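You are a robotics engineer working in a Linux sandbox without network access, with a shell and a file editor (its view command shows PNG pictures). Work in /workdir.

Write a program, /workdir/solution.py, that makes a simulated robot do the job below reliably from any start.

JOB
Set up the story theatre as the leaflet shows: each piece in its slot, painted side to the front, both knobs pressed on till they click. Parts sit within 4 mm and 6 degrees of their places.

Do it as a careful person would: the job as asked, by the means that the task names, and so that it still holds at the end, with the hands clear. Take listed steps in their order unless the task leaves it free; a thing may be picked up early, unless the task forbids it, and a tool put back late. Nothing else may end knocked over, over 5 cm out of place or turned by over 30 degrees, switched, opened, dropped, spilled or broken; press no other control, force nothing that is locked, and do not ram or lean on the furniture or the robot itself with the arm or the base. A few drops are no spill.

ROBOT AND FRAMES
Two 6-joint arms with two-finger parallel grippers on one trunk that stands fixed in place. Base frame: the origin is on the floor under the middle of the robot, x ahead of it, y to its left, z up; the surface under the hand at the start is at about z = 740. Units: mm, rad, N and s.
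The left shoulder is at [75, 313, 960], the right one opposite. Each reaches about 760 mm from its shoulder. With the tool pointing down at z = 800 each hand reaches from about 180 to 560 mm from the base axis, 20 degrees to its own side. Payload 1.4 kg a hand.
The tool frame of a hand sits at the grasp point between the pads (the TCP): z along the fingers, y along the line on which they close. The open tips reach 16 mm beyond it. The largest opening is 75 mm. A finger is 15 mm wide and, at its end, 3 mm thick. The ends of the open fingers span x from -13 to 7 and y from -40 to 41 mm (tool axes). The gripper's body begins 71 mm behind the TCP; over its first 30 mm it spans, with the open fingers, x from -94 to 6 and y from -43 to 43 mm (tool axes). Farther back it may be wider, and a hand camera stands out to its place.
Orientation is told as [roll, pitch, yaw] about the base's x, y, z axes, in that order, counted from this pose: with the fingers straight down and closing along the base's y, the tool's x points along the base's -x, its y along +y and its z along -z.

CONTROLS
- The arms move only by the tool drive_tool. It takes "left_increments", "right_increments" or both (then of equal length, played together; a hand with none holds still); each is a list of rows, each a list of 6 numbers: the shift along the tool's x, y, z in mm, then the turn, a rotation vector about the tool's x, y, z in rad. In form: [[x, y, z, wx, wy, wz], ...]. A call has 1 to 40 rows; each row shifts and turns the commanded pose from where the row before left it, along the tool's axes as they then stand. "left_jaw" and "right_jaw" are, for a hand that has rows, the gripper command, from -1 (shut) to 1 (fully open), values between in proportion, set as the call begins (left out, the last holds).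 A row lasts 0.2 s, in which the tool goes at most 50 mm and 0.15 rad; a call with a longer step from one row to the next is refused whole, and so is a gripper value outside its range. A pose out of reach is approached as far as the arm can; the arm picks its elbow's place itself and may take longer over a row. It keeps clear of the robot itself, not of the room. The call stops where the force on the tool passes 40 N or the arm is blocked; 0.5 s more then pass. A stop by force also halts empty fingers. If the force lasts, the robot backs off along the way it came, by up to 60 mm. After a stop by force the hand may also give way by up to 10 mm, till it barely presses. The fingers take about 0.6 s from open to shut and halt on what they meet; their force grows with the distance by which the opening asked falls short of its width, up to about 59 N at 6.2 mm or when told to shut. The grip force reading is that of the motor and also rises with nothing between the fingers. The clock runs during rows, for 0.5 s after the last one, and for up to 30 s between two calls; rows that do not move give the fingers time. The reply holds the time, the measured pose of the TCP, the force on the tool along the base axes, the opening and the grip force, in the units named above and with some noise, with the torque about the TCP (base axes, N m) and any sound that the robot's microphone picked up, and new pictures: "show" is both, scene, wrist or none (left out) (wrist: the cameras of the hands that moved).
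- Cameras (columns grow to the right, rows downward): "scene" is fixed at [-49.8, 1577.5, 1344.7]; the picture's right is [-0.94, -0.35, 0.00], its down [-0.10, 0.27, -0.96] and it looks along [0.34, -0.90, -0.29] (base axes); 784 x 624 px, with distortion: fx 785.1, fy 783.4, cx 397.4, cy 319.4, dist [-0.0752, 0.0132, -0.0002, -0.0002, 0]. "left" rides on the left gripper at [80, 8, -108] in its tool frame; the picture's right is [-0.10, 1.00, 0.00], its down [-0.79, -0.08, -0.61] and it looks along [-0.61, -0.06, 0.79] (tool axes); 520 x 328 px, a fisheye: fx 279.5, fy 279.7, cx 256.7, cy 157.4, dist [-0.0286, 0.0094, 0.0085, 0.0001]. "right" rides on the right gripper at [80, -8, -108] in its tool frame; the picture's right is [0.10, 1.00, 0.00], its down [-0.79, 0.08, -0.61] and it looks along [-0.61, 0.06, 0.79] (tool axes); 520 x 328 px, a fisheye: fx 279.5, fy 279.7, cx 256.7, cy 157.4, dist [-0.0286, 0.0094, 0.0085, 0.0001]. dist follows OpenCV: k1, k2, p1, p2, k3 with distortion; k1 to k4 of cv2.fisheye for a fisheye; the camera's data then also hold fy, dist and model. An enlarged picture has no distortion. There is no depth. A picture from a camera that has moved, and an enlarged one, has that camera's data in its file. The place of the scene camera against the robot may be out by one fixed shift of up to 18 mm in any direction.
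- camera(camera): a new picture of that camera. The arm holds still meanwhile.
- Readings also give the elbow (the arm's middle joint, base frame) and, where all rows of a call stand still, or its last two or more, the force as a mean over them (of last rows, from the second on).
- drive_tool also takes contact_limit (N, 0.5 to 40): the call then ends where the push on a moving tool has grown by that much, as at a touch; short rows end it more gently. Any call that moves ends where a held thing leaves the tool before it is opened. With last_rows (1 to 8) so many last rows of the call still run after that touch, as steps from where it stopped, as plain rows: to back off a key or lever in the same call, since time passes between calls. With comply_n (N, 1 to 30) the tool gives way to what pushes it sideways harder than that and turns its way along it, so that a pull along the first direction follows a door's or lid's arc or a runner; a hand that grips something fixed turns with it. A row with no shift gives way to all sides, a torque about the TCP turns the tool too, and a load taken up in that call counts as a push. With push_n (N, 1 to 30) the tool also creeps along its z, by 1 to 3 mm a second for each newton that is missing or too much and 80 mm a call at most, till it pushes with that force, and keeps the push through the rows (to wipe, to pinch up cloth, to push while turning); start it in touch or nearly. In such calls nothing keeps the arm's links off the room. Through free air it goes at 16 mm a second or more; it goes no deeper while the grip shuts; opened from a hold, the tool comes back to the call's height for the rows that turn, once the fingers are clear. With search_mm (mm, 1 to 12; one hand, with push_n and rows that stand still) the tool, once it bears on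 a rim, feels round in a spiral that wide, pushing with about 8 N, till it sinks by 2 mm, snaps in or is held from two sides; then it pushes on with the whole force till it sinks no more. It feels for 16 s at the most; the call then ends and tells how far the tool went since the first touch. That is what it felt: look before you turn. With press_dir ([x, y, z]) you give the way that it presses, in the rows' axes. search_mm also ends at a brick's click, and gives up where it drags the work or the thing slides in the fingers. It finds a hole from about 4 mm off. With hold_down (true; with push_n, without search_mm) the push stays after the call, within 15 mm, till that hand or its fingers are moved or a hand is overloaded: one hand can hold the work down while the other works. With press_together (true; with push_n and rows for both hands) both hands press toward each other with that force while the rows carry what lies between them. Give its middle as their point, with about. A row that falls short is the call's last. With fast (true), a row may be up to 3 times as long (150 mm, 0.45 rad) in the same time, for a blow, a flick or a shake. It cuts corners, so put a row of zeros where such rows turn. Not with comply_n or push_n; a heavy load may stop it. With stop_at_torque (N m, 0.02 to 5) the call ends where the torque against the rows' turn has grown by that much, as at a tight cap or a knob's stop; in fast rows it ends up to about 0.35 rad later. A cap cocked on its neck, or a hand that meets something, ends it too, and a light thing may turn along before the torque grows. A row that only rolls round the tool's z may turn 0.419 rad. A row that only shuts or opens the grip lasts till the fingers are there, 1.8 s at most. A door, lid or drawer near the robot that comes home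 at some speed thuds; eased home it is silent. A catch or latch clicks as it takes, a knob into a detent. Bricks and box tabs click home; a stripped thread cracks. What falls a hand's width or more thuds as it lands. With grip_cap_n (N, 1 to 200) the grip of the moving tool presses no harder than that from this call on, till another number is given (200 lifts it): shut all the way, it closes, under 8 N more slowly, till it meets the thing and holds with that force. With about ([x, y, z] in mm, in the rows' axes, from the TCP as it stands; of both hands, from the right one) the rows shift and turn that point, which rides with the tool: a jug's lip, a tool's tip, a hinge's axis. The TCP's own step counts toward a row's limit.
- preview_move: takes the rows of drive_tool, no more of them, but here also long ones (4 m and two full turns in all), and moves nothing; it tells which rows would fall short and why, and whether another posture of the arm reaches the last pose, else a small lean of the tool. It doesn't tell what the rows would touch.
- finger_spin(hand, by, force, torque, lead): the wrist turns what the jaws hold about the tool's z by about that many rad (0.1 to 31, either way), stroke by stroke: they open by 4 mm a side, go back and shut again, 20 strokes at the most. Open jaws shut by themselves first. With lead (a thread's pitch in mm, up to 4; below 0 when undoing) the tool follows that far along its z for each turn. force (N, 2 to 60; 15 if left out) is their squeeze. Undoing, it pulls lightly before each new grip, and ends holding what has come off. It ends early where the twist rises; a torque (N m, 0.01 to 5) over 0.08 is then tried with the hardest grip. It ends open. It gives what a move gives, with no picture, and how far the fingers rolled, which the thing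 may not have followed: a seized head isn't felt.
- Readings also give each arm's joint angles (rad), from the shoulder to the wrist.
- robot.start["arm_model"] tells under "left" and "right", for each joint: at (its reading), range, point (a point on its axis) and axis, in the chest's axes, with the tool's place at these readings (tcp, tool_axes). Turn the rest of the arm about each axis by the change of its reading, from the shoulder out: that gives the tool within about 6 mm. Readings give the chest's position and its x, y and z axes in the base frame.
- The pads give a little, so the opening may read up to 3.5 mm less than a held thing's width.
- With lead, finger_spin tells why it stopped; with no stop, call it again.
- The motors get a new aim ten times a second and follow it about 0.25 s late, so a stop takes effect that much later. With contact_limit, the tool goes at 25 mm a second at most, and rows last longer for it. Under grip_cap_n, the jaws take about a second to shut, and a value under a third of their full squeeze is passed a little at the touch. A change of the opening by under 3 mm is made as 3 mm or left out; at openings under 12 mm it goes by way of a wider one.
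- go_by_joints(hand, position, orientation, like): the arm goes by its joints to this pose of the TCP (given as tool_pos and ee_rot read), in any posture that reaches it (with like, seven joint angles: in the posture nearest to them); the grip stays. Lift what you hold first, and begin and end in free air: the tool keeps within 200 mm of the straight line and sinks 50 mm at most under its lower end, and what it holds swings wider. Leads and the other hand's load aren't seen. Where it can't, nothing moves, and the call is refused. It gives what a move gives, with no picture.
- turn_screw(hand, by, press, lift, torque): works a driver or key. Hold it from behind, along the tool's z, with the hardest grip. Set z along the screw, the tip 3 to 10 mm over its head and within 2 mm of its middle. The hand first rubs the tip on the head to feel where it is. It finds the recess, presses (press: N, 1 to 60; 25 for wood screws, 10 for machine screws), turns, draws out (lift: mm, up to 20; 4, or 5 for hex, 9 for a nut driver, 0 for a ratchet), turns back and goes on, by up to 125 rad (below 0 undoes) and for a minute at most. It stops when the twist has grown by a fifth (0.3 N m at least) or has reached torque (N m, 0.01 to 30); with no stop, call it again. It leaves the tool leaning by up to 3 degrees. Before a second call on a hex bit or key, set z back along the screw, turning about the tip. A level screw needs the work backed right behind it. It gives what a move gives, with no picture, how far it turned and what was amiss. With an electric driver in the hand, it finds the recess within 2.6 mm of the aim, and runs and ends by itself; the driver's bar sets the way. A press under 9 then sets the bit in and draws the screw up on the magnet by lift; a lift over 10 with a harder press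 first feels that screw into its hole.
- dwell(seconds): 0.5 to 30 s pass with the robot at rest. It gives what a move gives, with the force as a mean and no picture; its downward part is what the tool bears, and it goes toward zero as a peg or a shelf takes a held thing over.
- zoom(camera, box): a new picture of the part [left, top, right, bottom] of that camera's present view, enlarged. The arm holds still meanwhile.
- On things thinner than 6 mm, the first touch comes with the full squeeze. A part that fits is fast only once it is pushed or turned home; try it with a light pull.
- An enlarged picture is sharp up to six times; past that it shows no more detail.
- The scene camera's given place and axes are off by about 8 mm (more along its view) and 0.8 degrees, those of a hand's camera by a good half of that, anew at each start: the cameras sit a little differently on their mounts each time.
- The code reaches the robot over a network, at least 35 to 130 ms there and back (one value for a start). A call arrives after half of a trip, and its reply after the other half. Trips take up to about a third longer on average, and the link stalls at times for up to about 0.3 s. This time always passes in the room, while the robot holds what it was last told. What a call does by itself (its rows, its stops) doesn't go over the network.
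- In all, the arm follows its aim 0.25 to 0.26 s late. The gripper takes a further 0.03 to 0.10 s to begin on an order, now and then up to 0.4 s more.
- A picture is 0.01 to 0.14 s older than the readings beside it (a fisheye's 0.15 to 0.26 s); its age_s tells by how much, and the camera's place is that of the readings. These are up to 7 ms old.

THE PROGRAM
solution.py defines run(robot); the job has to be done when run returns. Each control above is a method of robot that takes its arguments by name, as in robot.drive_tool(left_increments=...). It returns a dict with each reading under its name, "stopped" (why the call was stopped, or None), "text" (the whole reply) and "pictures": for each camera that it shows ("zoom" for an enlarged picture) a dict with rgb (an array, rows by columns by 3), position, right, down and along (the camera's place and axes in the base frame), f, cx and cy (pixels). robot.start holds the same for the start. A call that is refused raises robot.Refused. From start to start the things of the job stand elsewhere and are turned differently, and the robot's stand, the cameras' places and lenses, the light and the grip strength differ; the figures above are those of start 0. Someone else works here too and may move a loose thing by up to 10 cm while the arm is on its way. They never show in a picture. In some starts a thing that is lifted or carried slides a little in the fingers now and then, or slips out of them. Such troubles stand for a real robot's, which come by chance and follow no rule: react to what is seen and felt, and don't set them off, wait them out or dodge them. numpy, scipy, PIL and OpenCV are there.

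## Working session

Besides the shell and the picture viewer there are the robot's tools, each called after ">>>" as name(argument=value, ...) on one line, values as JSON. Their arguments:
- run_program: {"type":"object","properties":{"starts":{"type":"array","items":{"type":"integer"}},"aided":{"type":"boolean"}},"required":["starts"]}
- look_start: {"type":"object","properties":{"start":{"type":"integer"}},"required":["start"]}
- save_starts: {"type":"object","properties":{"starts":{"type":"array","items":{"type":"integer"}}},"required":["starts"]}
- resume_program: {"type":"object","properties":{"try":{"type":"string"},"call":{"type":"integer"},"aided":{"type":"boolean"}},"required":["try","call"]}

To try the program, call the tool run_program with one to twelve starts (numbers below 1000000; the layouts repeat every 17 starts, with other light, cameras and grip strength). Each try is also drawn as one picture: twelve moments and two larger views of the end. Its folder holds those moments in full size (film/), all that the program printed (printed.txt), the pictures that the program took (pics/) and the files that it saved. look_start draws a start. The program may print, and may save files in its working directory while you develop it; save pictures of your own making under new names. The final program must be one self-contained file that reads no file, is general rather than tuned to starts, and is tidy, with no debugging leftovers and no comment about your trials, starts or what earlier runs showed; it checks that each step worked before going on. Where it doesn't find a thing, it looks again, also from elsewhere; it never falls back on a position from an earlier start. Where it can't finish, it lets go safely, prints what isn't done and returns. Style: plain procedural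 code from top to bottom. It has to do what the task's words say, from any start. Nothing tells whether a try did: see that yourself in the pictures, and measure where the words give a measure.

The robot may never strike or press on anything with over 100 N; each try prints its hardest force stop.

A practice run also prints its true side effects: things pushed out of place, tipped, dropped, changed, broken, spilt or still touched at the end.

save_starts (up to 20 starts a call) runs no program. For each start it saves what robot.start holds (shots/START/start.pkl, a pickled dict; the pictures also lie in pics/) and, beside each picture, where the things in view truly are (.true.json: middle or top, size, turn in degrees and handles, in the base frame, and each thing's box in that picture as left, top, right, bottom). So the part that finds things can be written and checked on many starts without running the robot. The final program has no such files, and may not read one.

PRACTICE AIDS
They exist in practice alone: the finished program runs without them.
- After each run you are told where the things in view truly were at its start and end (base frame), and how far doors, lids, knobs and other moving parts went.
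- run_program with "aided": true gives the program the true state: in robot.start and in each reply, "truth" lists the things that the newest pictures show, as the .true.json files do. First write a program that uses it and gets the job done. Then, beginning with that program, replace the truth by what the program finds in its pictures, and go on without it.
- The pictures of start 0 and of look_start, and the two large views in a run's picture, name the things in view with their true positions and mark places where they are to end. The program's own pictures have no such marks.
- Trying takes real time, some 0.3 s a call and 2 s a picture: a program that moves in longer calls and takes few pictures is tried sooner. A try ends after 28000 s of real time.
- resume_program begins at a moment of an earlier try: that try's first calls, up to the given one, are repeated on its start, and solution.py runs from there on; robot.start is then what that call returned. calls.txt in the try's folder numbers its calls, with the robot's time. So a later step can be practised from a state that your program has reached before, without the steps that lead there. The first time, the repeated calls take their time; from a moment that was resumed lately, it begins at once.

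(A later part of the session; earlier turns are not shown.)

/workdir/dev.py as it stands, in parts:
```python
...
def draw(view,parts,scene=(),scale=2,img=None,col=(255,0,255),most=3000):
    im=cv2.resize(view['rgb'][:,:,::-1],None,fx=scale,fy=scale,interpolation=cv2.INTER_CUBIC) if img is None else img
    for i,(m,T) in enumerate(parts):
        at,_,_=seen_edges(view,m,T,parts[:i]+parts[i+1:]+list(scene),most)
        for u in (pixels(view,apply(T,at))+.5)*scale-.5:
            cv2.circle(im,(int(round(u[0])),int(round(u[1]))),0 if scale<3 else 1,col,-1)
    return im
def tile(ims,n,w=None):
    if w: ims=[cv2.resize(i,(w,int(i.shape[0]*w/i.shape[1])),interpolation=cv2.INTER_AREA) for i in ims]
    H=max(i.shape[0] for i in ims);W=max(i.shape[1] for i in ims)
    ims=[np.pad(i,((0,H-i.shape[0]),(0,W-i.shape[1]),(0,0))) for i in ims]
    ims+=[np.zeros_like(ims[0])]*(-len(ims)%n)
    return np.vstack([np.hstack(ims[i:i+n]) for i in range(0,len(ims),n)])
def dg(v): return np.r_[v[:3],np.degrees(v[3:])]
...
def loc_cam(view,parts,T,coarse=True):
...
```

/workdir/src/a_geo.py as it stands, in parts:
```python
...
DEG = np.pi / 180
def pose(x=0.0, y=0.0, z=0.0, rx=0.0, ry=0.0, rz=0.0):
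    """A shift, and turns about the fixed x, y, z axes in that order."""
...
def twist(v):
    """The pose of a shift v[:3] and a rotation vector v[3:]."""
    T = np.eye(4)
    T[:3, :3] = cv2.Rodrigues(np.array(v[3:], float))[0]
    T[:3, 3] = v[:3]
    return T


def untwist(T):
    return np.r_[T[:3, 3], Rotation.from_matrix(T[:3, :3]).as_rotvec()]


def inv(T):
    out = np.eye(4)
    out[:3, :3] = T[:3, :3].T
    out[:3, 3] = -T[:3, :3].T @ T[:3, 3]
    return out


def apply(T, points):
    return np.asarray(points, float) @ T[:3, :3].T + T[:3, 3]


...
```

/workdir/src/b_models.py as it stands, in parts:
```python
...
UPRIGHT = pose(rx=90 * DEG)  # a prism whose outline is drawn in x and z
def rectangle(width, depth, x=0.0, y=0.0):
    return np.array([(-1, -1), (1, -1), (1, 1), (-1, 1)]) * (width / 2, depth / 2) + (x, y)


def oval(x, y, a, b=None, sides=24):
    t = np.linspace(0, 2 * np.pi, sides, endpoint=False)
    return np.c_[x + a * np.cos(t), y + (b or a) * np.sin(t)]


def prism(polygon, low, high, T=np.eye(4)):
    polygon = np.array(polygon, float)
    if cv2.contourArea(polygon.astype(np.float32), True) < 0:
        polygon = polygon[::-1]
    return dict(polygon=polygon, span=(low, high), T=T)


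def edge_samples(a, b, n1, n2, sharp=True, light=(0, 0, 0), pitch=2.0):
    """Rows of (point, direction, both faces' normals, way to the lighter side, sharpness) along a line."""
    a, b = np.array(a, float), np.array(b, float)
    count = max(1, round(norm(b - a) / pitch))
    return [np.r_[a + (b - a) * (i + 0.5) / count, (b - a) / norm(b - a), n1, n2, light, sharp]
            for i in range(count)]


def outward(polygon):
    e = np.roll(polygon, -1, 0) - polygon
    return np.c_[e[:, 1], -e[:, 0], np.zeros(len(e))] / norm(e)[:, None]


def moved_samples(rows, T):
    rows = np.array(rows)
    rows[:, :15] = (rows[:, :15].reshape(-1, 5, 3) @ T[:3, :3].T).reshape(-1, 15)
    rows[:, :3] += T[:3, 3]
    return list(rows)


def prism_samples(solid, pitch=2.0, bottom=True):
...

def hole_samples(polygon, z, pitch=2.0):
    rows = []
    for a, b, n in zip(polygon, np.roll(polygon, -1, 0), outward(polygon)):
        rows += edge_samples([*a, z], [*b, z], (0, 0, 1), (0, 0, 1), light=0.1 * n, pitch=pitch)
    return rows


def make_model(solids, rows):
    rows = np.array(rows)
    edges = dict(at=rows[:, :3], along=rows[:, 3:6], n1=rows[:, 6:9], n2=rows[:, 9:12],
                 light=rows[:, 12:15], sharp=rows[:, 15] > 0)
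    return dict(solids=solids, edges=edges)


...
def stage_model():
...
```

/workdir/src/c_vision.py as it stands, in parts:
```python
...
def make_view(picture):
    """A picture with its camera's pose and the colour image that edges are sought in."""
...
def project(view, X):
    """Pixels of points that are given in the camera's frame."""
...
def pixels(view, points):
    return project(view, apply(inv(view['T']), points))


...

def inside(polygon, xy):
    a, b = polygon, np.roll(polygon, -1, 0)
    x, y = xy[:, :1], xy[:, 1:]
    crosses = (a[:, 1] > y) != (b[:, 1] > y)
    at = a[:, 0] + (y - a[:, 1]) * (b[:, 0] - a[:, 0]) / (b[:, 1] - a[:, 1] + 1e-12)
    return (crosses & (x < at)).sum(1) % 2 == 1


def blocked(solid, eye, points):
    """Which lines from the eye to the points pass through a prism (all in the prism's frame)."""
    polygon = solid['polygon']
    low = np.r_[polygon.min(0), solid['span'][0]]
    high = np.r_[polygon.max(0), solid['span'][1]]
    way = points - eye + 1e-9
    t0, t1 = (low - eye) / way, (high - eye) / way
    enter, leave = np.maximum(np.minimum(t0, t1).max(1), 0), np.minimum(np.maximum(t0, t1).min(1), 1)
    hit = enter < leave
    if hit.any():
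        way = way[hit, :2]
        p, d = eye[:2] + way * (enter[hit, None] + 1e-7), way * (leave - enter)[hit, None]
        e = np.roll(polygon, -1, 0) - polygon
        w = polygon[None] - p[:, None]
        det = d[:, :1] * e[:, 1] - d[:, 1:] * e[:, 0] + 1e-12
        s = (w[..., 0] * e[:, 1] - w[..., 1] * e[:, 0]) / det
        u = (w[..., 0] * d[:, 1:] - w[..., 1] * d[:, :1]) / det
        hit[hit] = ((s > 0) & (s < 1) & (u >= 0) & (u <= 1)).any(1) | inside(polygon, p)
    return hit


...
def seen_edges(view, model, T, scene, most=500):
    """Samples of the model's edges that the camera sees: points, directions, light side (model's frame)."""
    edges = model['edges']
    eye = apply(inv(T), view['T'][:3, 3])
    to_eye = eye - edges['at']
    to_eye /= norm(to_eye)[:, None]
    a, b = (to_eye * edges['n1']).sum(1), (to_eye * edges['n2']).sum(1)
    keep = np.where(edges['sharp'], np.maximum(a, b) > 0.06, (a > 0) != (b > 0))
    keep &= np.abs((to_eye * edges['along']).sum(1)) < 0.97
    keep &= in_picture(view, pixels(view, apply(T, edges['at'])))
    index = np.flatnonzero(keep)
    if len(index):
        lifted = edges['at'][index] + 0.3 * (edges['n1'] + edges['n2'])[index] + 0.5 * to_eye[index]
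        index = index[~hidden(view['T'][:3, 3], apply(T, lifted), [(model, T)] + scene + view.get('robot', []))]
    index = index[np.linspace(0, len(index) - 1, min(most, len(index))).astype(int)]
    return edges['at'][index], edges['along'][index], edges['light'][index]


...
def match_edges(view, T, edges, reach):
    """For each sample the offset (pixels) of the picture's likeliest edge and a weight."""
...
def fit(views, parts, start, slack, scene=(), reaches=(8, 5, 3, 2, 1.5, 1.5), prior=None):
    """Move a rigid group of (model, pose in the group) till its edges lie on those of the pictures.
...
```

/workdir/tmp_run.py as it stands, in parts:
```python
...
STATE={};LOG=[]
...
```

View /workdir/v/a.png

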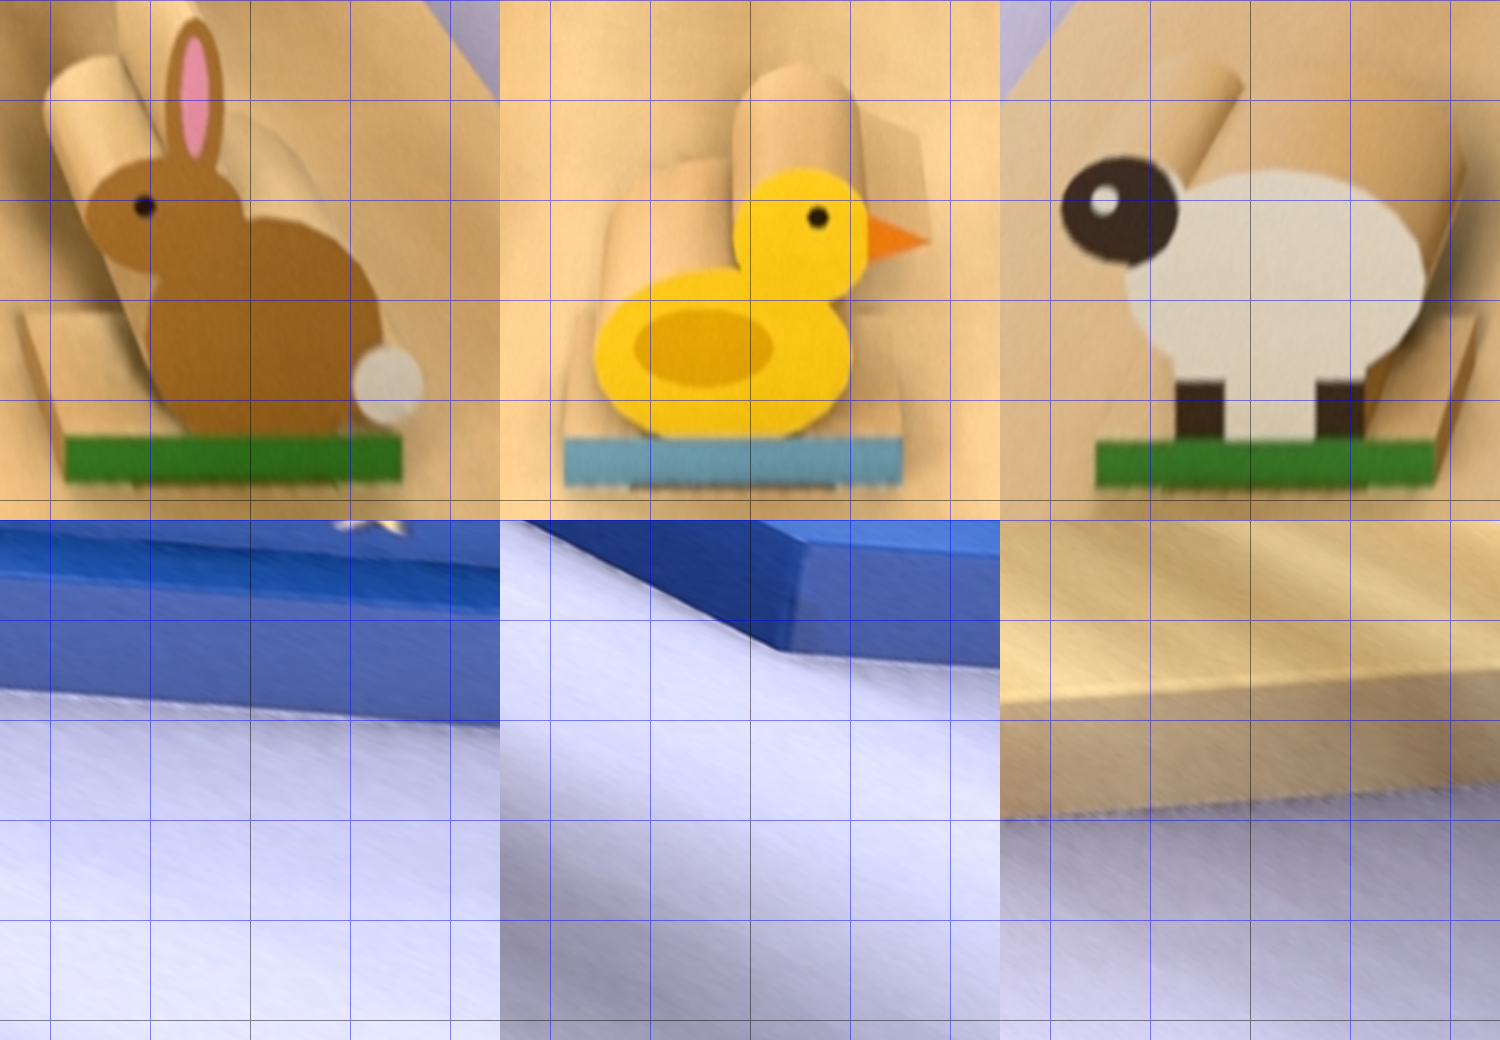

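View /workdir/v/b.png

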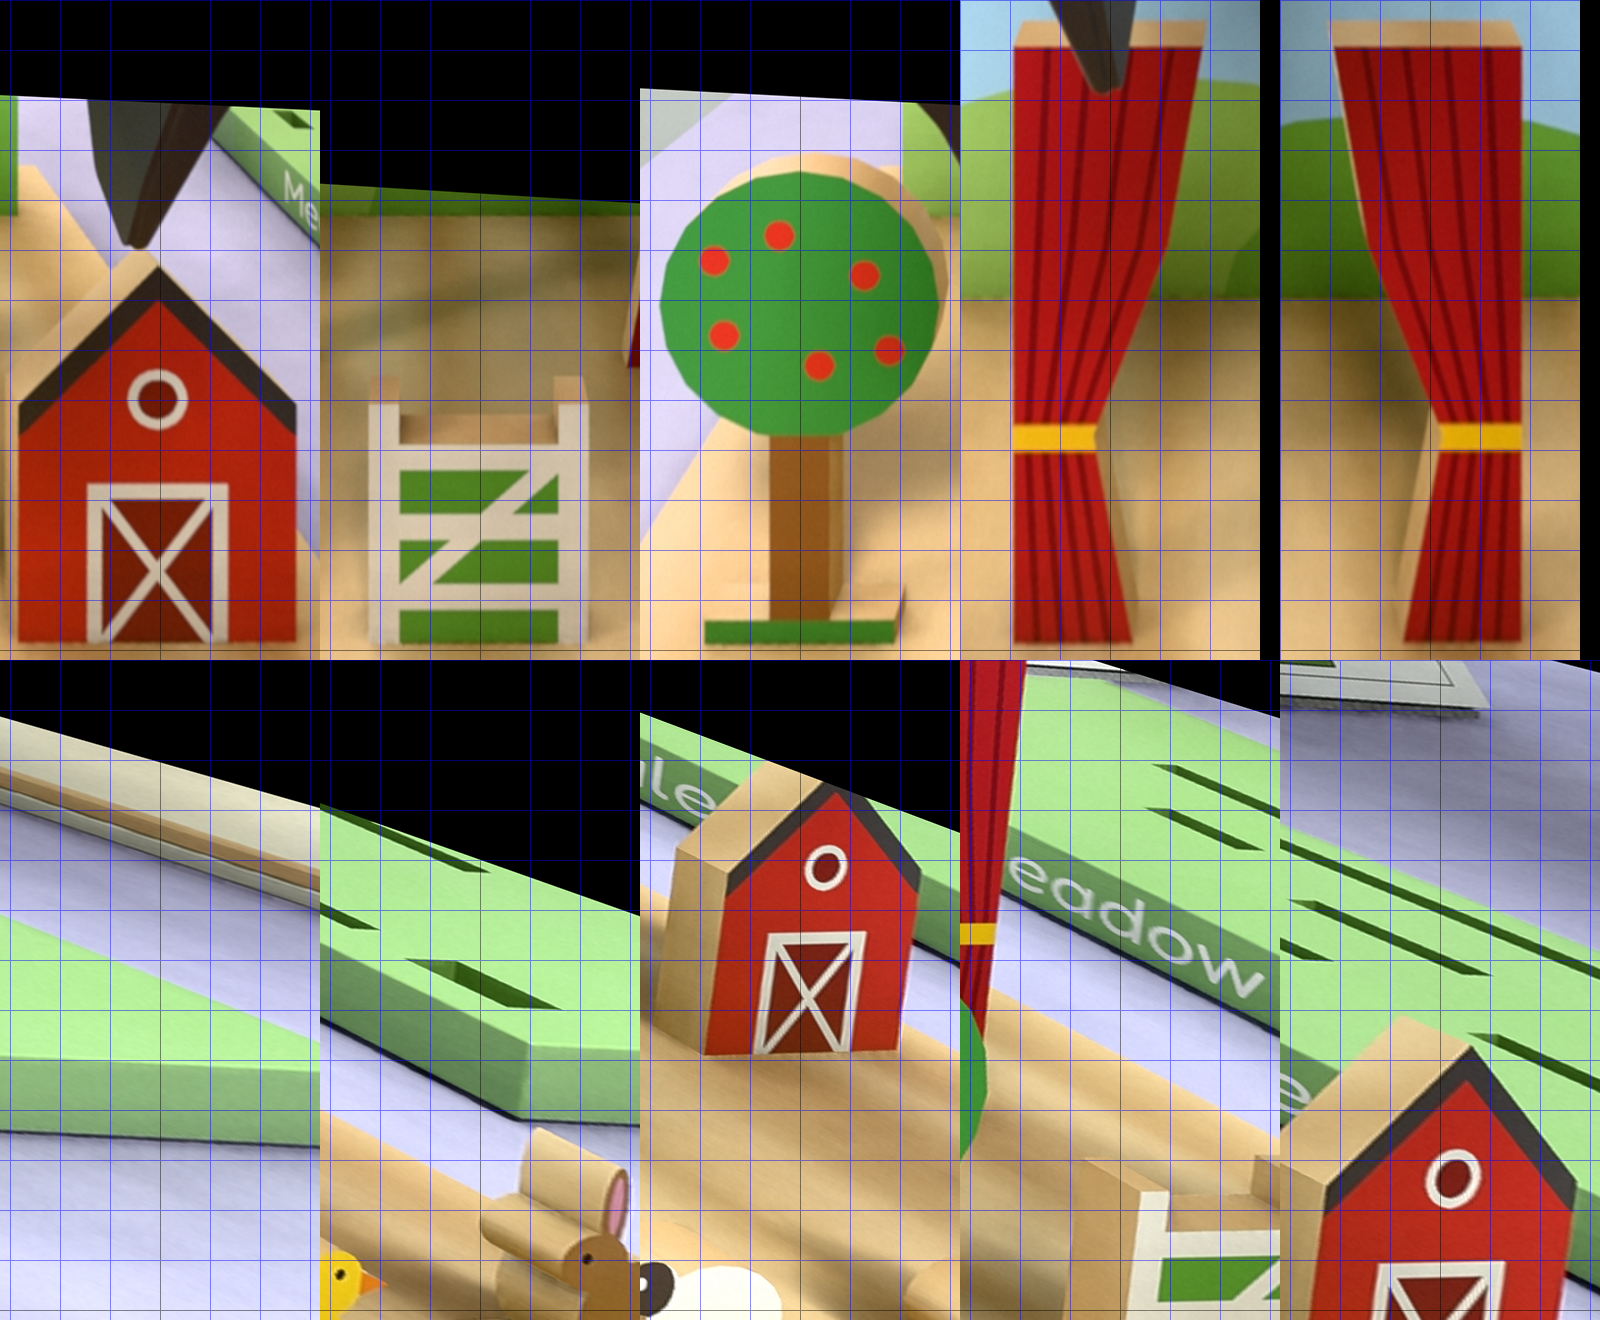

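```bash
cd /workdir
cat > an6.py <<'EOF'
exec(open('dev.py').read())
st,log=pickle.load(open('runs/006_start9/data.pkl','rb'))
S=pose(530.8,151.6,762,rz=178.6*DEG);SM=stage_model();TR=pose(476,-240,746,rz=-80*DEG)
def cf(v,parts,scene,sl=(4,4,4,.02,.02,.02),re=(8,6,5,4,3,2,1.5,1.5,1.5)):
    C=v['T'];G,sh,c,sp=fit([v],[(m,inv(C)@T) for m,T in parts],C,sl,scene,re);v['T']=C@inv(G)@C;return round(sh,2),c
def tray_model():
    walls=[prism(rectangle(*s),-6,14) for s in ((6,310,-132,0),(6,310,132,0),(270,6,0,152),(270,6,0,-152))]
    holder=prism(rectangle(120,40,35,70),0,14)
    rows=prism_samples(prism(rectangle(270,310),-6,14),4,False)+prism_samples(holder,3,False)
    r=hole_samples(rectangle(258,298),14,4)
    for x in r:x[12:15]=0
    return make_model(walls+[holder],rows+r)
TM=tray_model();V={}
v=make_view(log[42][3]);T0=v['T'].copy();print(loc_cam(v,[(SM,np.eye(4)),(TM,inv(S)@TR)],S)[:2]);cor=inv(T0)@v['T'];print(dg(untwist(cor)))
for i in (42,43,46,48):
    v=make_view(log[i][3]);T0=v['T'].copy();v['T']=T0@cor;P=[(TM,TR),(SM,S)]
    cf(v,P,[],re=(14,12,10,8,6,5));print(i,cf(v,P,[]),dg(untwist(inv(T0)@v['T'])));V[i]=v
def rect(v,T,x0,x1,z0,z1,sc):
    X,Z=np.meshgrid(np.arange(x0,x1,1/sc),np.arange(z1,z0,-1/sc))
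    u=pixels(v,apply(T,np.stack([X,0*X,Z],-1))).astype('f')
    im=cv2.remap(v['rgb'][:,:,::-1],u,None,cv2.INTER_CUBIC).copy();ov=im.copy()
    for x in range(-200,200,10): cv2.line(ov,(int((x-x0)*sc),0),(int((x-x0)*sc),9999),(255,0,0) if x else (0,0,0),1)
    for z in range(-10,200,10): cv2.line(ov,(0,int((z1-z)*sc)),(9999,int((z1-z)*sc)),(255,0,0) if z else (0,0,0),1)
    return cv2.addWeighted(im,.55,ov,.45,0)
def Z(i,b): v=make_view(log[i][3]);v['T']=V[b]['T'];return v
K=pose(401,-212,746,rz=-70*DEG)
ims=[draw(V[42],[(TM,TR)],scale=1),draw(V[43],[(TM,TR)],scale=1),log[47][3]['rgb'][100:430,:,::-1],
 rect(Z(44,43),TR@pose(-5,59,14),-25,25,-5,45,10),rect(Z(45,43),TR@pose(-5,59,14),-25,25,110,160,10),rect(Z(45,43),TR@pose(-5,70,14),-25,25,110,160,10)]
# arch + backdrop
st2,log2=pickle.load(open('runs/005_start12/data.pkl','rb'))
v=make_view(log2[1][3]);TR2=pose(538,-380,746,rz=-85*DEG);cf(v,[(TM,TR2)],[],(10,10,10,.02,.02,.02),(40,30,20,14,10,8,6,4,3,2,1.5));print(cf(v,[(TM,TR2)],[]))
A=pose(532,-301,746,rz=5*DEG)
a=rect(v,A@pose(z=14,rx=-90*DEG),-142,142,-20,20,5.5)
p=json.load(open('runs/003_start1/pics/007_zoom.json'));p['rgb']=cv2.imread('runs/003_start1/pics/007_zoom.png')[:,:,::-1].copy();v=make_view(p)
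p=json.load(open('runs/003_start1/pics/000_scene.json'));p['rgb']=pickle.load(open('shots/1/start.pkl','rb'))['pictures']['scene']['rgb'];f=make_view(p)
P=[(SM,pose(358,-138,762)),(TM,pose(349.2,-410.3,746,rz=-100*DEG))];cf(f,P,[],(10,10,10,.02,.02,.02),(20,14,10,8,6,4,3,2,1.5));print(cf(f,P,[]));v['T']=f['T']
b=rect(v,pose(361,-342,746,rz=-10*DEG)@pose(y=-6),-142,142,-8,48,5.5)
k=rect(v,pose(280,-404,746,rz=-20*DEG),-15,15,-5,30,10)
cams,_,BT=pickle.load(open('v/cams9.pkl','rb'));v=make_view(log[32][3]);v['T']=cams[29]
c=rect(v,BT@pose(y=-4),-120,120,70,135,5)
cv2.imwrite('v/a.png',tile(ims,3));cv2.imwrite('v/b.png',tile([a,b,tile([c,k],2)[:,:1560]],1))
EOF
python3 an6.py
```

```text
(0.676, 1000)
[12.95 13.45 -4.75  1.81 -1.59  1.31]
42 (0.69, 1000) [13.05 14.26 -4.58  1.9  -1.59  1.28]
43 (0.67, 819) [11.62 13.43 -0.17  1.87 -1.16  0.64]
46 (0.45, 1000) [12.93 17.15 -0.56  2.53 -1.98  0.78]
48 (0.46, 1000) [ 9.43 14.71 -0.63  1.32 -1.74  1.39]
(0.73, 500)
(0.62, 1000)
```

View /workdir/v/a.png

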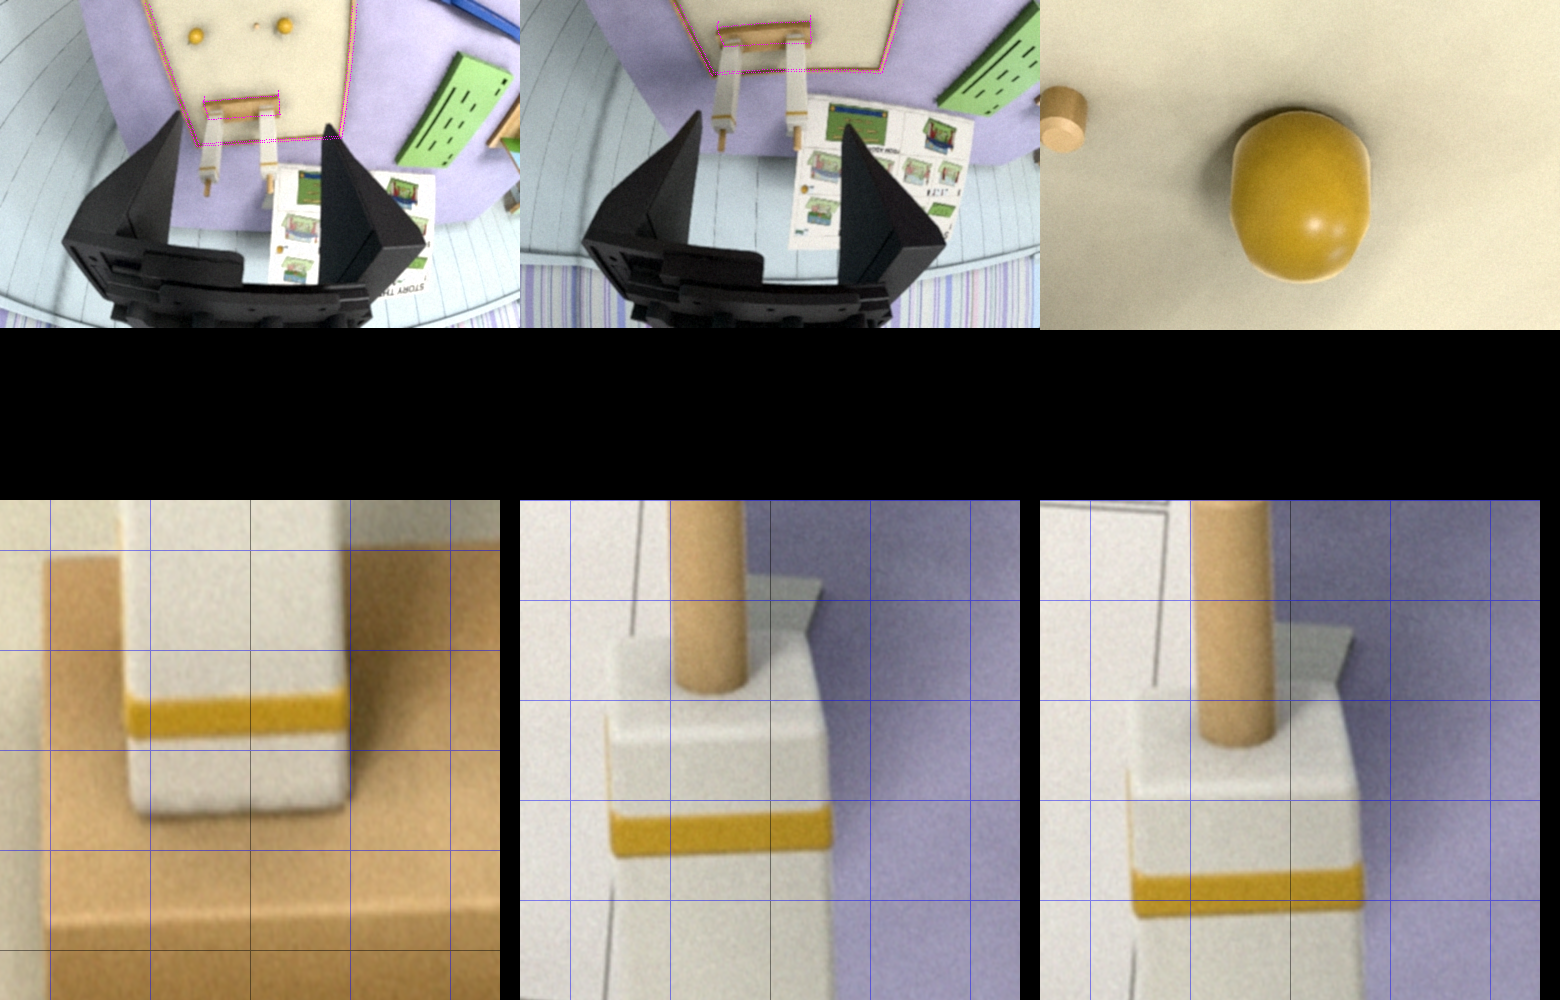

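View /workdir/v/b.png

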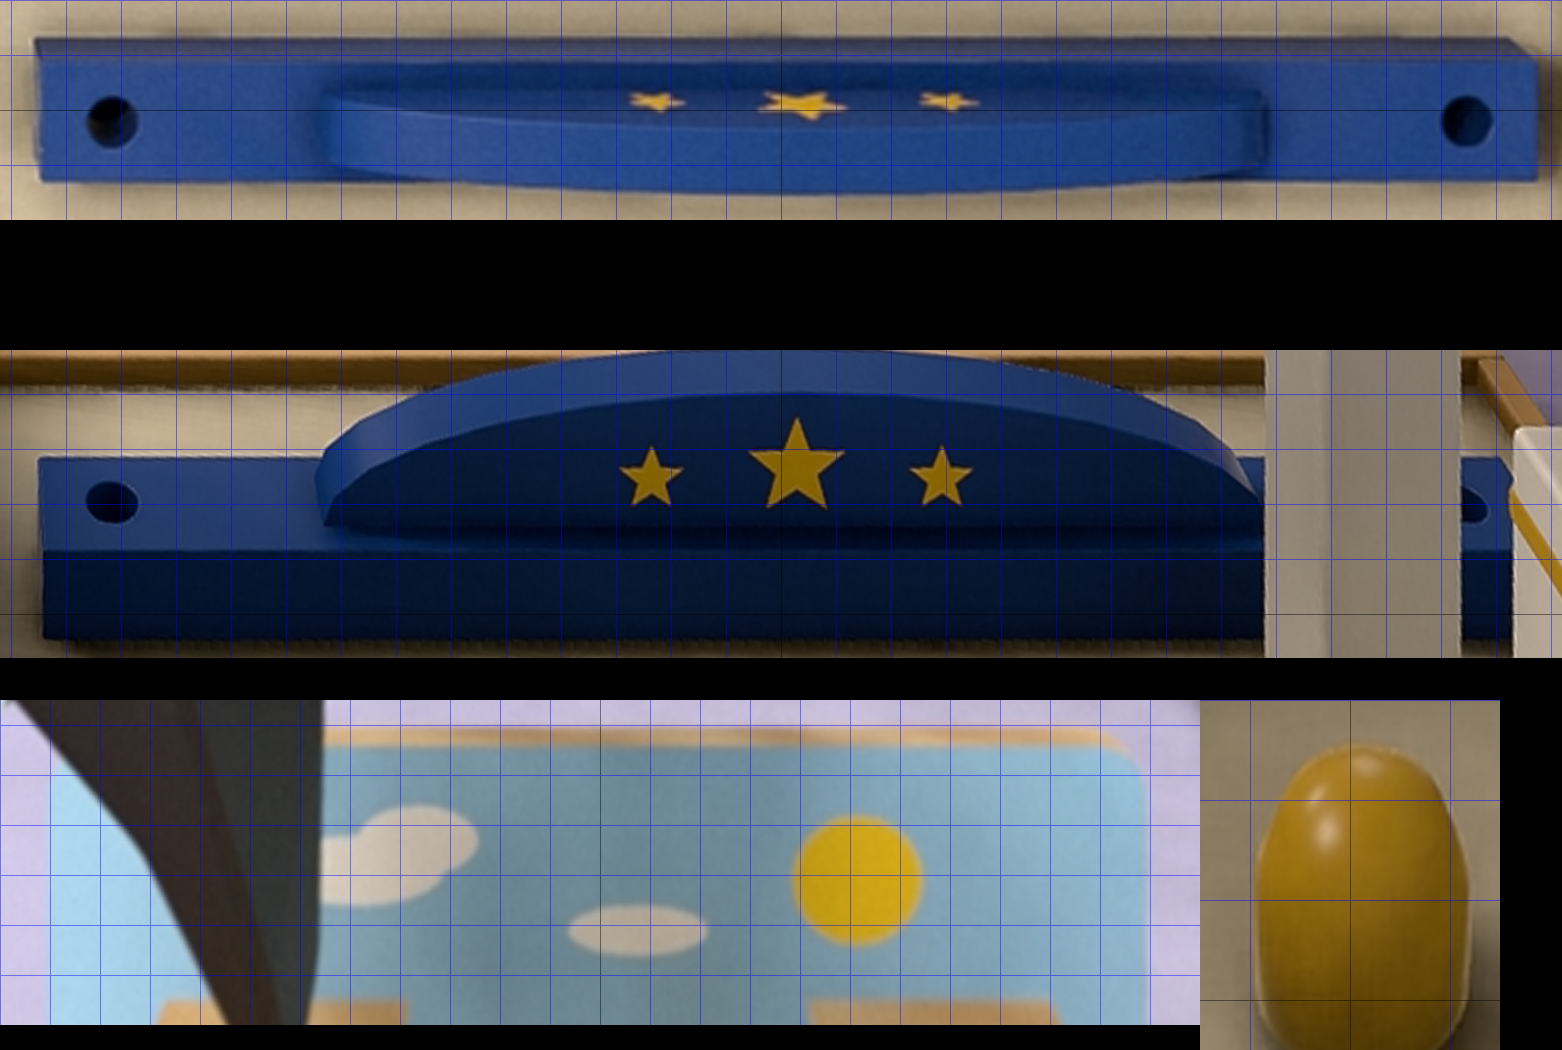

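```bash
cd /workdir; python3 - <<'EOF'
s=open('src/b_models.py').read()
s=s[:s.index('def hole_samples')]+'''def rim_samples(polygon, z, pitch=2.0, dark_inside=False):
    """A hole's rim or a painted line in an upward face."""
    rows = []
    for a, b, n in zip(polygon, np.roll(polygon, -1, 0), outward(polygon)):
        rows += edge_samples([*a, z], [*b, z], (0, 0, 1), (0, 0, 1), light=0.1 * n * dark_inside, pitch=pitch)
    return rows


def make_model(solids, rows):
    rows = np.array(rows)
    edges = dict(at=rows[:, :3], along=rows[:, 3:6], n1=rows[:, 6:9], n2=rows[:, 9:12],
                 light=rows[:, 12:15], sharp=rows[:, 15] > 0)
    corners = np.concatenate([apply(s['T'], np.c_[s['polygon'], np.full(len(s['polygon']), z)])
                              for s in solids for z in s['span']])
    return dict(solids=solids, edges=edges, low=corners.min(0), high=corners.max(0))


def box(x0, x1, z0, z1):
    return rectangle(x1 - x0, z1 - z0, (x0 + x1) / 2, (z0 + z1) / 2)


def flat_model(outlines, paint, tab, pitch=1.5):
    """A piece of 8 mm ply: its origin is on top of the tab's middle, its painted side faces -y."""
    solids = [prism(o, -4, 4, UPRIGHT) for o in outlines + [box(-tab / 2, tab / 2, -TAB, 0)]]
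    rows = []
    for solid in solids:
        own = np.array(prism_samples(solid, pitch))
        beside = (own[:, :3] + 0.15 * (own[:, 6:9] + own[:, 9:12]))[:, ::2]
        covered = np.any([inside(other['polygon'], beside) for other in solids if other is not solid], 0)
        rows += list(own[~covered])
    for patch in paint:
        rows += moved_samples(rim_samples(np.array(patch, float), 4, pitch), UPRIGHT)
    return make_model(solids, rows)


def curtain_model(side):
    outline = np.array([(-12, 0), (12, 0), (4, 41), (19, 80), (26, 120), (-12, 120)]) * (side, 1)
    return flat_model([outline], [box(-12, 4.3, 38, 44) * (side, 1)], 18, 2)


def backdrop_model():
    corner = oval(0, 0, 12)[:7] + (98, 113)
    outline = np.r_[[(-110, 0), (110, 0)], corner, corner[::-1] * (-1, 1)]
    return flat_model([outline], [oval(52, 88, 13), oval(8, 78, 14, 5)], 160, 4)


def stage_model():
    slab = prism(rectangle(280, 156), -22, 0)
    rows = prism_samples(slab, 6, bottom=False)
    for x, y, length, _, _ in SLOTS.values():
        rows += rim_samples(rectangle(length + 0.4, 8.4, x, y), 0, 2.5, True)
    for x in (-122, 122):
        rows += rim_samples(rectangle(14.4, 14.4, x, -56), 0, 2.5, True)
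    return make_model([slab], rows)


def board_model(empty=()):
    slab = prism(rectangle(260, 300), -16, 0)
    rows = prism_samples(slab, 4, bottom=False)
    for name in empty:
        length, x, y = SLOTS[name][2:]
        rows += rim_samples(rectangle(length + 0.4, 8.4, x, y), 0, 2.5, True)
    return make_model([slab], rows)


def tray_model(rim=8, width=6, hw=120, hd=40, hh=14, hx=35, hy=70):
    walls = [prism(rectangle(*size), -6, rim) for size in (
        (width, 310, width / 2 - 135), (width, 310, 135 - width / 2),
        (270, width, 0, 155 - width / 2), (270, width, 0, width / 2 - 155))]
    holder = prism(rectangle(hw, hd, hx, hy), 0, hh)
    rows = prism_samples(prism(rectangle(270, 310), -6, rim), 4.1, False) + prism_samples(holder, 2.1)
    return make_model(walls + [holder], rows + rim_samples(rectangle(270 - 2 * width, 310 - 2 * width), rim, 4.1))


def pillar_model(top=126, tip=150, r=4, band0=8, band1=12, w=22):
    body, tab = prism(rectangle(w, w), 0, top), prism(rectangle(14, 14), -TAB, 0)
    peg = prism(oval(0, 0, r), top, tip)
    rows = prism_samples(body, 2.3) + prism_samples(tab, 1.3) + prism_samples(peg, 1.3, False)
    square = rectangle(w, w)
    for z in (band0, band1, top - band1, top - band0):
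        for a, b, n in zip(square, np.roll(square, -1, 0), outward(square)):
            rows += edge_samples([*a, z], [*b, z], n, n)
    return make_model([body, tab, peg], rows)


def arch_model():
    bar = prism(rectangle(270, 22), 0, 16)
    crest = prism(oval(0, 16, 85, 24, 32)[:17], -6, 6, UPRIGHT)
    rows = prism_samples(bar, 3) + [row for row in prism_samples(crest, 3) if row[2] > 16.1]
    for x in (-122, 122):
        rows += rim_samples(oval(x, 0, 4.5, sides=16), 16, 2, True)
    t = np.arange(10) * np.pi / 5
    star = np.c_[-np.sin(t), np.cos(t)] * np.tile([[1], [0.42]], (5, 1))
    for x, z, size, turn in [(*s, turn) for s in ((0, 26.5, 9), (-26, 24.5, 6), (26, 24.5, 6)) for turn in (0, np.pi)]:
        rows += moved_samples(rim_samples(star * size + (x, z), 6), pose(rz=turn) @ UPRIGHT)
    return make_model([bar, crest], rows)


def knob_model(r0=9, r1=10.2, r2=10.3, r3=8.5, r4=5, z1=4, z2=11, z3=17):
    profile = np.array([(0, 0), (r0, 0), (r1, z1), (r2, z2), (r3, z3), (r4, 22), (0, 22)])
    normals, rows, half = -outward(profile[::-1])[::-1][1:], [], np.pi / 24
    normals = outward(profile)
    for t in np.arange(24) * 2 * half:
        for i in range(1, len(profile) - 1):
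            (r, z), (r_up, z_up) = profile[i:i + 2]
            below, above = [np.array([n[0], 0, n[1]]) for n in normals[i - 1:i + 1]]
            left, right = pose(rz=t - half)[:3, :3], pose(rz=t + half)[:3, :3]
            mid = pose(rz=t)[:3, :3]
            rows += edge_samples(left @ (r, 0, z), right @ (r, 0, z), mid @ below, mid @ above, False, pitch=1.3)
            if r_up:
                rows += edge_samples(mid @ (r, 0, z), mid @ (r_up, 0, z_up), left @ above, right @ above, False, pitch=1.1)
    return make_model([prism(oval(0, 0, 8.5, sides=12), 0.5, 16)], rows)


TAB = 12
# x and y on the stage, tab's length, x and y on the scenery board; in the leaflet's order
SLOTS = {'hare': (47, -16, 20, 75, -115), 'duck': (0, -16, 20, 0, -115), 'sheep': (-47, -16, 20, -75, -115),
         'barn': (66, 22, 30, 85, -45), 'gate': (-2, 22, 30, 0, -45), 'tree': (-68, 22, 30, -85, -45),
         'backdrop': (0, 60, 160, 0, 115),
         'left curtain': (-96, -56, 18, -57, 35), 'right curtain': (96, -56, 18, 57, 35)}
FOOT = box(-17, 17, 0, 5)
MODELS = {
    'stage': stage_model(), 'board': board_model(), 'tray': tray_model(), 'arch': arch_model(),
    'hare': flat_model([FOOT, oval(3, 15, 12), oval(-7, 27, 8, 6), oval(-4, 38, 3, 9), oval(15.5, 10, 3.5, 4)],
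                       [oval(-4, 39, 1.4, 6, 12), oval(-9, 28, 1.1, sides=6)], 20, 1),
    'duck': flat_model([FOOT, oval(-1, 13, 13, 9), oval(7, 25, 7), [(13, 22.4), (20, 24.7), (13, 27.5)]],
                       [oval(-3, 14, 7, 4), oval(8.6, 27, 1.1, sides=6)], 20, 1),
    'sheep': flat_model([FOOT, box(-9, 10, 4, 14), oval(1, 21, 15, 11), oval(-14.6, 28, 6, 5.5)],
                        [box(-9, -4, 5, 11), box(5, 10, 5, 11)], 20, 1),
    'barn': flat_model([[(-28, 0), (28, 0), (28, 48), (0, 76), (-28, 48)]],
                       [box(-14, 14, 0, 32), oval(0, 49, 6)], 30),
    'gate': flat_model([box(-22, -16, 0, 48), box(16, 22, 0, 48), box(-22, 22, 0, 40)], [box(-16, 16, 0, 6.7)], 30),
    'tree': flat_model([box(-19, 19, 0, 5), box(-6, 6, 4, 45), oval(0, 68.3, 28, 26.7)],
                       [oval(x, z, 3, sides=10) for x, z in ((-4, 82), (-17, 77), (13, 74), (-15, 62), (4, 56), (18, 59))],
                       30),
    'backdrop': backdrop_model(), 'left curtain': curtain_model(1), 'right curtain': curtain_model(-1),
}
MODELS['left pillar'] = MODELS['right pillar'] = pillar_model()
MODELS['left knob'] = MODELS['right knob'] = knob_model()
'''
s=s.replace("    normals, rows, half = -outward(profile[::-1])[::-1][1:], [], np.pi / 24\n    normals = outward(profile)\n","    normals, rows, half = outward(profile), [], np.pi / 24\n")
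v=open('src/c_vision.py').read()
i=v.index('def inside');j=v.index('def blocked')
s=s.replace('def prism(',v[i:j]+'def prism(',1);v=v[:i]+v[j:]
v=v.replace("    return edges['at'][index], edges['along'][index], edges['light'][index]","    STATE['idx'] = index\n    return edges['at'][index], edges['along'][index], edges['light'][index]")
open('src/b_models.py','w').write(s);open('src/c_vision.py','w').write(v)
open('src/a_geo.py','a').write("\n\nSTATE = {}\n")
EOF
cat >> dev.py <<'EOF'
def cf(v,parts,scene=(),sl=(4,4,4,.02,.02,.02),re=(8,6,5,4,3,2,1.5,1.5,1.5)):
    C=v['T'];G,sh,c,sp=fit([v],[(m,inv(C)@T) for m,T in parts],C,sl,scene,re)[:4];v['T']=C@inv(G)@C;return round(sh,2),c
def loadpic(path):
    p=json.load(open(path[:-4]+'.json'));p['rgb']=cv2.imread(path)[:,:,::-1].copy();return make_view(p)
def bundle(build,x0,sig,reaches,most=600):
    """build(x)-> list of (view, camT, [(model,T)]); refine x by edges"""
    x=np.array(x0,float);sig=np.array(sig,float)
    for re in reaches:
        B=build(x);C=[]
        for v,cT,parts in B:
            v['T']=cT
            for i,(m,T) in enumerate(parts):
                E=seen_edges(v,m,T,parts[:i]+parts[i+1:],most);idx=STATE['idx']
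                if len(idx): uv,n,off,w=match_edges(v,T,E,re*max(1,v['f']/900));C.append((idx,uv+n*off[:,None],n,w,max(1,v['f']/900),len(m['edges']['at'])))
                else: C.append(None)
        def res(x):
            out=[];k=0
            for v,cT,parts in build(x):
                for m,T in parts:
                    c=C[k];k+=1
                    if c: out.append(((project(v,apply(inv(cT)@T,m['edges']['at'][c[0]]))-c[1])*c[2]).sum(1)/c[4])
            return np.concatenate(out)
        r=res(x);W=np.concatenate([c[3] for c in C if c])
        J=np.stack([(res(x+np.eye(len(x))[i]*sig[i]*1e-4)-r)/1e-4 for i in range(len(x))],1);d=np.zeros(len(x))
        for sc in (.7,.45,.3,.3):
            w=W/(1+((r+J@d)/sc/re)**2)**2/(.6*re)**2;H=J.T@(J*w[:,None])+np.eye(len(x));d=np.linalg.solve(H,-J.T@(w*r)-(x-x0)/sig)
        x+=d*sig
    print('inl',np.mean(np.abs(r)<.8).round(2));return x,np.sqrt(np.diag(np.linalg.inv(H)))*sig
EOF
cat > an7.py <<'EOF'
exec(open('dev.py').read())
from functools import lru_cache
st,log=pickle.load(open('runs/006_start9/data.pkl','rb'));st2,log2=pickle.load(open('runs/005_start12/data.pkl','rb'))
tm,pm,km=[lru_cache(None)(f) for f in (tray_model,pillar_model,knob_model)];SM=MODELS['stage'];AM=MODELS['arch']
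runs=[dict(stage=pose(530.8,151.6,762,rz=178.6*DEG),tray=pose(476,-240,746,rz=-80*DEG),k=pose(401,-212,746)),
 dict(stage=pose(480,-55,762,rz=98*DEG),tray=pose(538,-380,746,rz=-85*DEG),k=pose(472,-437,746)),
 dict(stage=pose(358,-138,762),tray=pose(349.2,-410.3,746,rz=-100*DEG),k=pose(280,-404,746))]
G=[]
cor=twist([13,14,-4,.032,-.028,.022])
for ids in ((42,),(43,44,45),(46,47),(48,49)):
    vs=[make_view(log[i][3]) for i in ids];G.append((0,vs,vs[0]['T']@cor))
vs=[make_view(log2[i][3]) for i in (0,1)];f=make_view(st2['pictures']['scene']);loc_cam(f,[(SM,np.eye(4))],runs[1]['stage'],False);G.append((1,vs,f['T']))
f=make_view(pickle.load(open('shots/1/start.pkl','rb'))['pictures']['scene']);cf(f,[(SM,runs[2]['stage'])],[],(10,10,10,.02,.02,.02),(20,14,10,8,6,4,3,2,1.5))
G.append((2,[f]+[loadpic(f'runs/003_start1/pics/00{i}_zoom.png') for i in (6,7,8)],f['T']))
d0=[8,6,120,40,14,35,70, 126,150,4,8,12,22, 9,10.2,10.3,8.5,5,4,11,17]
def build(x):
    T,P,K=tm(*x[:7]),pm(*x[7:13]),km(*x[13:21]);out=[]
    for g,(r,vs,C) in enumerate(G):
        o=x[21+5*r:26+5*r];TR=runs[r]['tray']@pose(o[0],o[1],rz=o[2])
        parts=[(SM,runs[r]['stage']),(T,TR),(P,TR@pose(x[5]-40,x[6],x[4])),(P,TR@pose(x[5]+40,x[6],x[4])),(K,runs[r]['k']@pose(o[3],o[4]))]
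        out+=[(v,C@twist(x[36+6*g:42+6*g]),parts) for v in vs]
    return out
x0=d0+[0]*(15+6*len(G));sig=[3,1,2,2,.01,1,1,4,.01,.5,1,1,.5]+[.7]*5+[1.5]*3+[1,1,.01,1,1]*3+[4,4,4,.02,.02,.02]*len(G)
x,s=bundle(build,x0,sig,(8,6,5,4,3,3,2,2,1.5,1.5))
print(x[:21],s[:21],x[21:36])
B=build(x);ims=[]
for k in (2,3,5,7,9,13):
    v,C,p=B[k];v['T']=C;ims.append(draw(v,p,scale=1)[:520,-520:])
cv2.imwrite('v/a.png',tile(ims,3))
EOF
time python3 an7.py
```

```text
inl 0.62
[  1.62   5.53 117.56  43.36  14.    35.99  70.27 121.03 150.     3.84   8.39   8.43  21.36   9.1    9.85  10.41   8.57   4.91   4.17  11.96  18.15] [0.13 0.07 0.23 0.16 0.01 0.12 0.1  0.16 0.01 0.06 0.11 0.11 0.05 0.19 0.22 0.16 0.26 0.35 1.38 0.84 0.62] [-1.33 -1.46  0.01 -0.4  -0.57 -1.88 -0.68 -0.    0.17  0.2   4.35 -0.38 -0.   -1.55  1.54]
real	0m10.228s
user	0m11.272s
sys	0m0.274s
```

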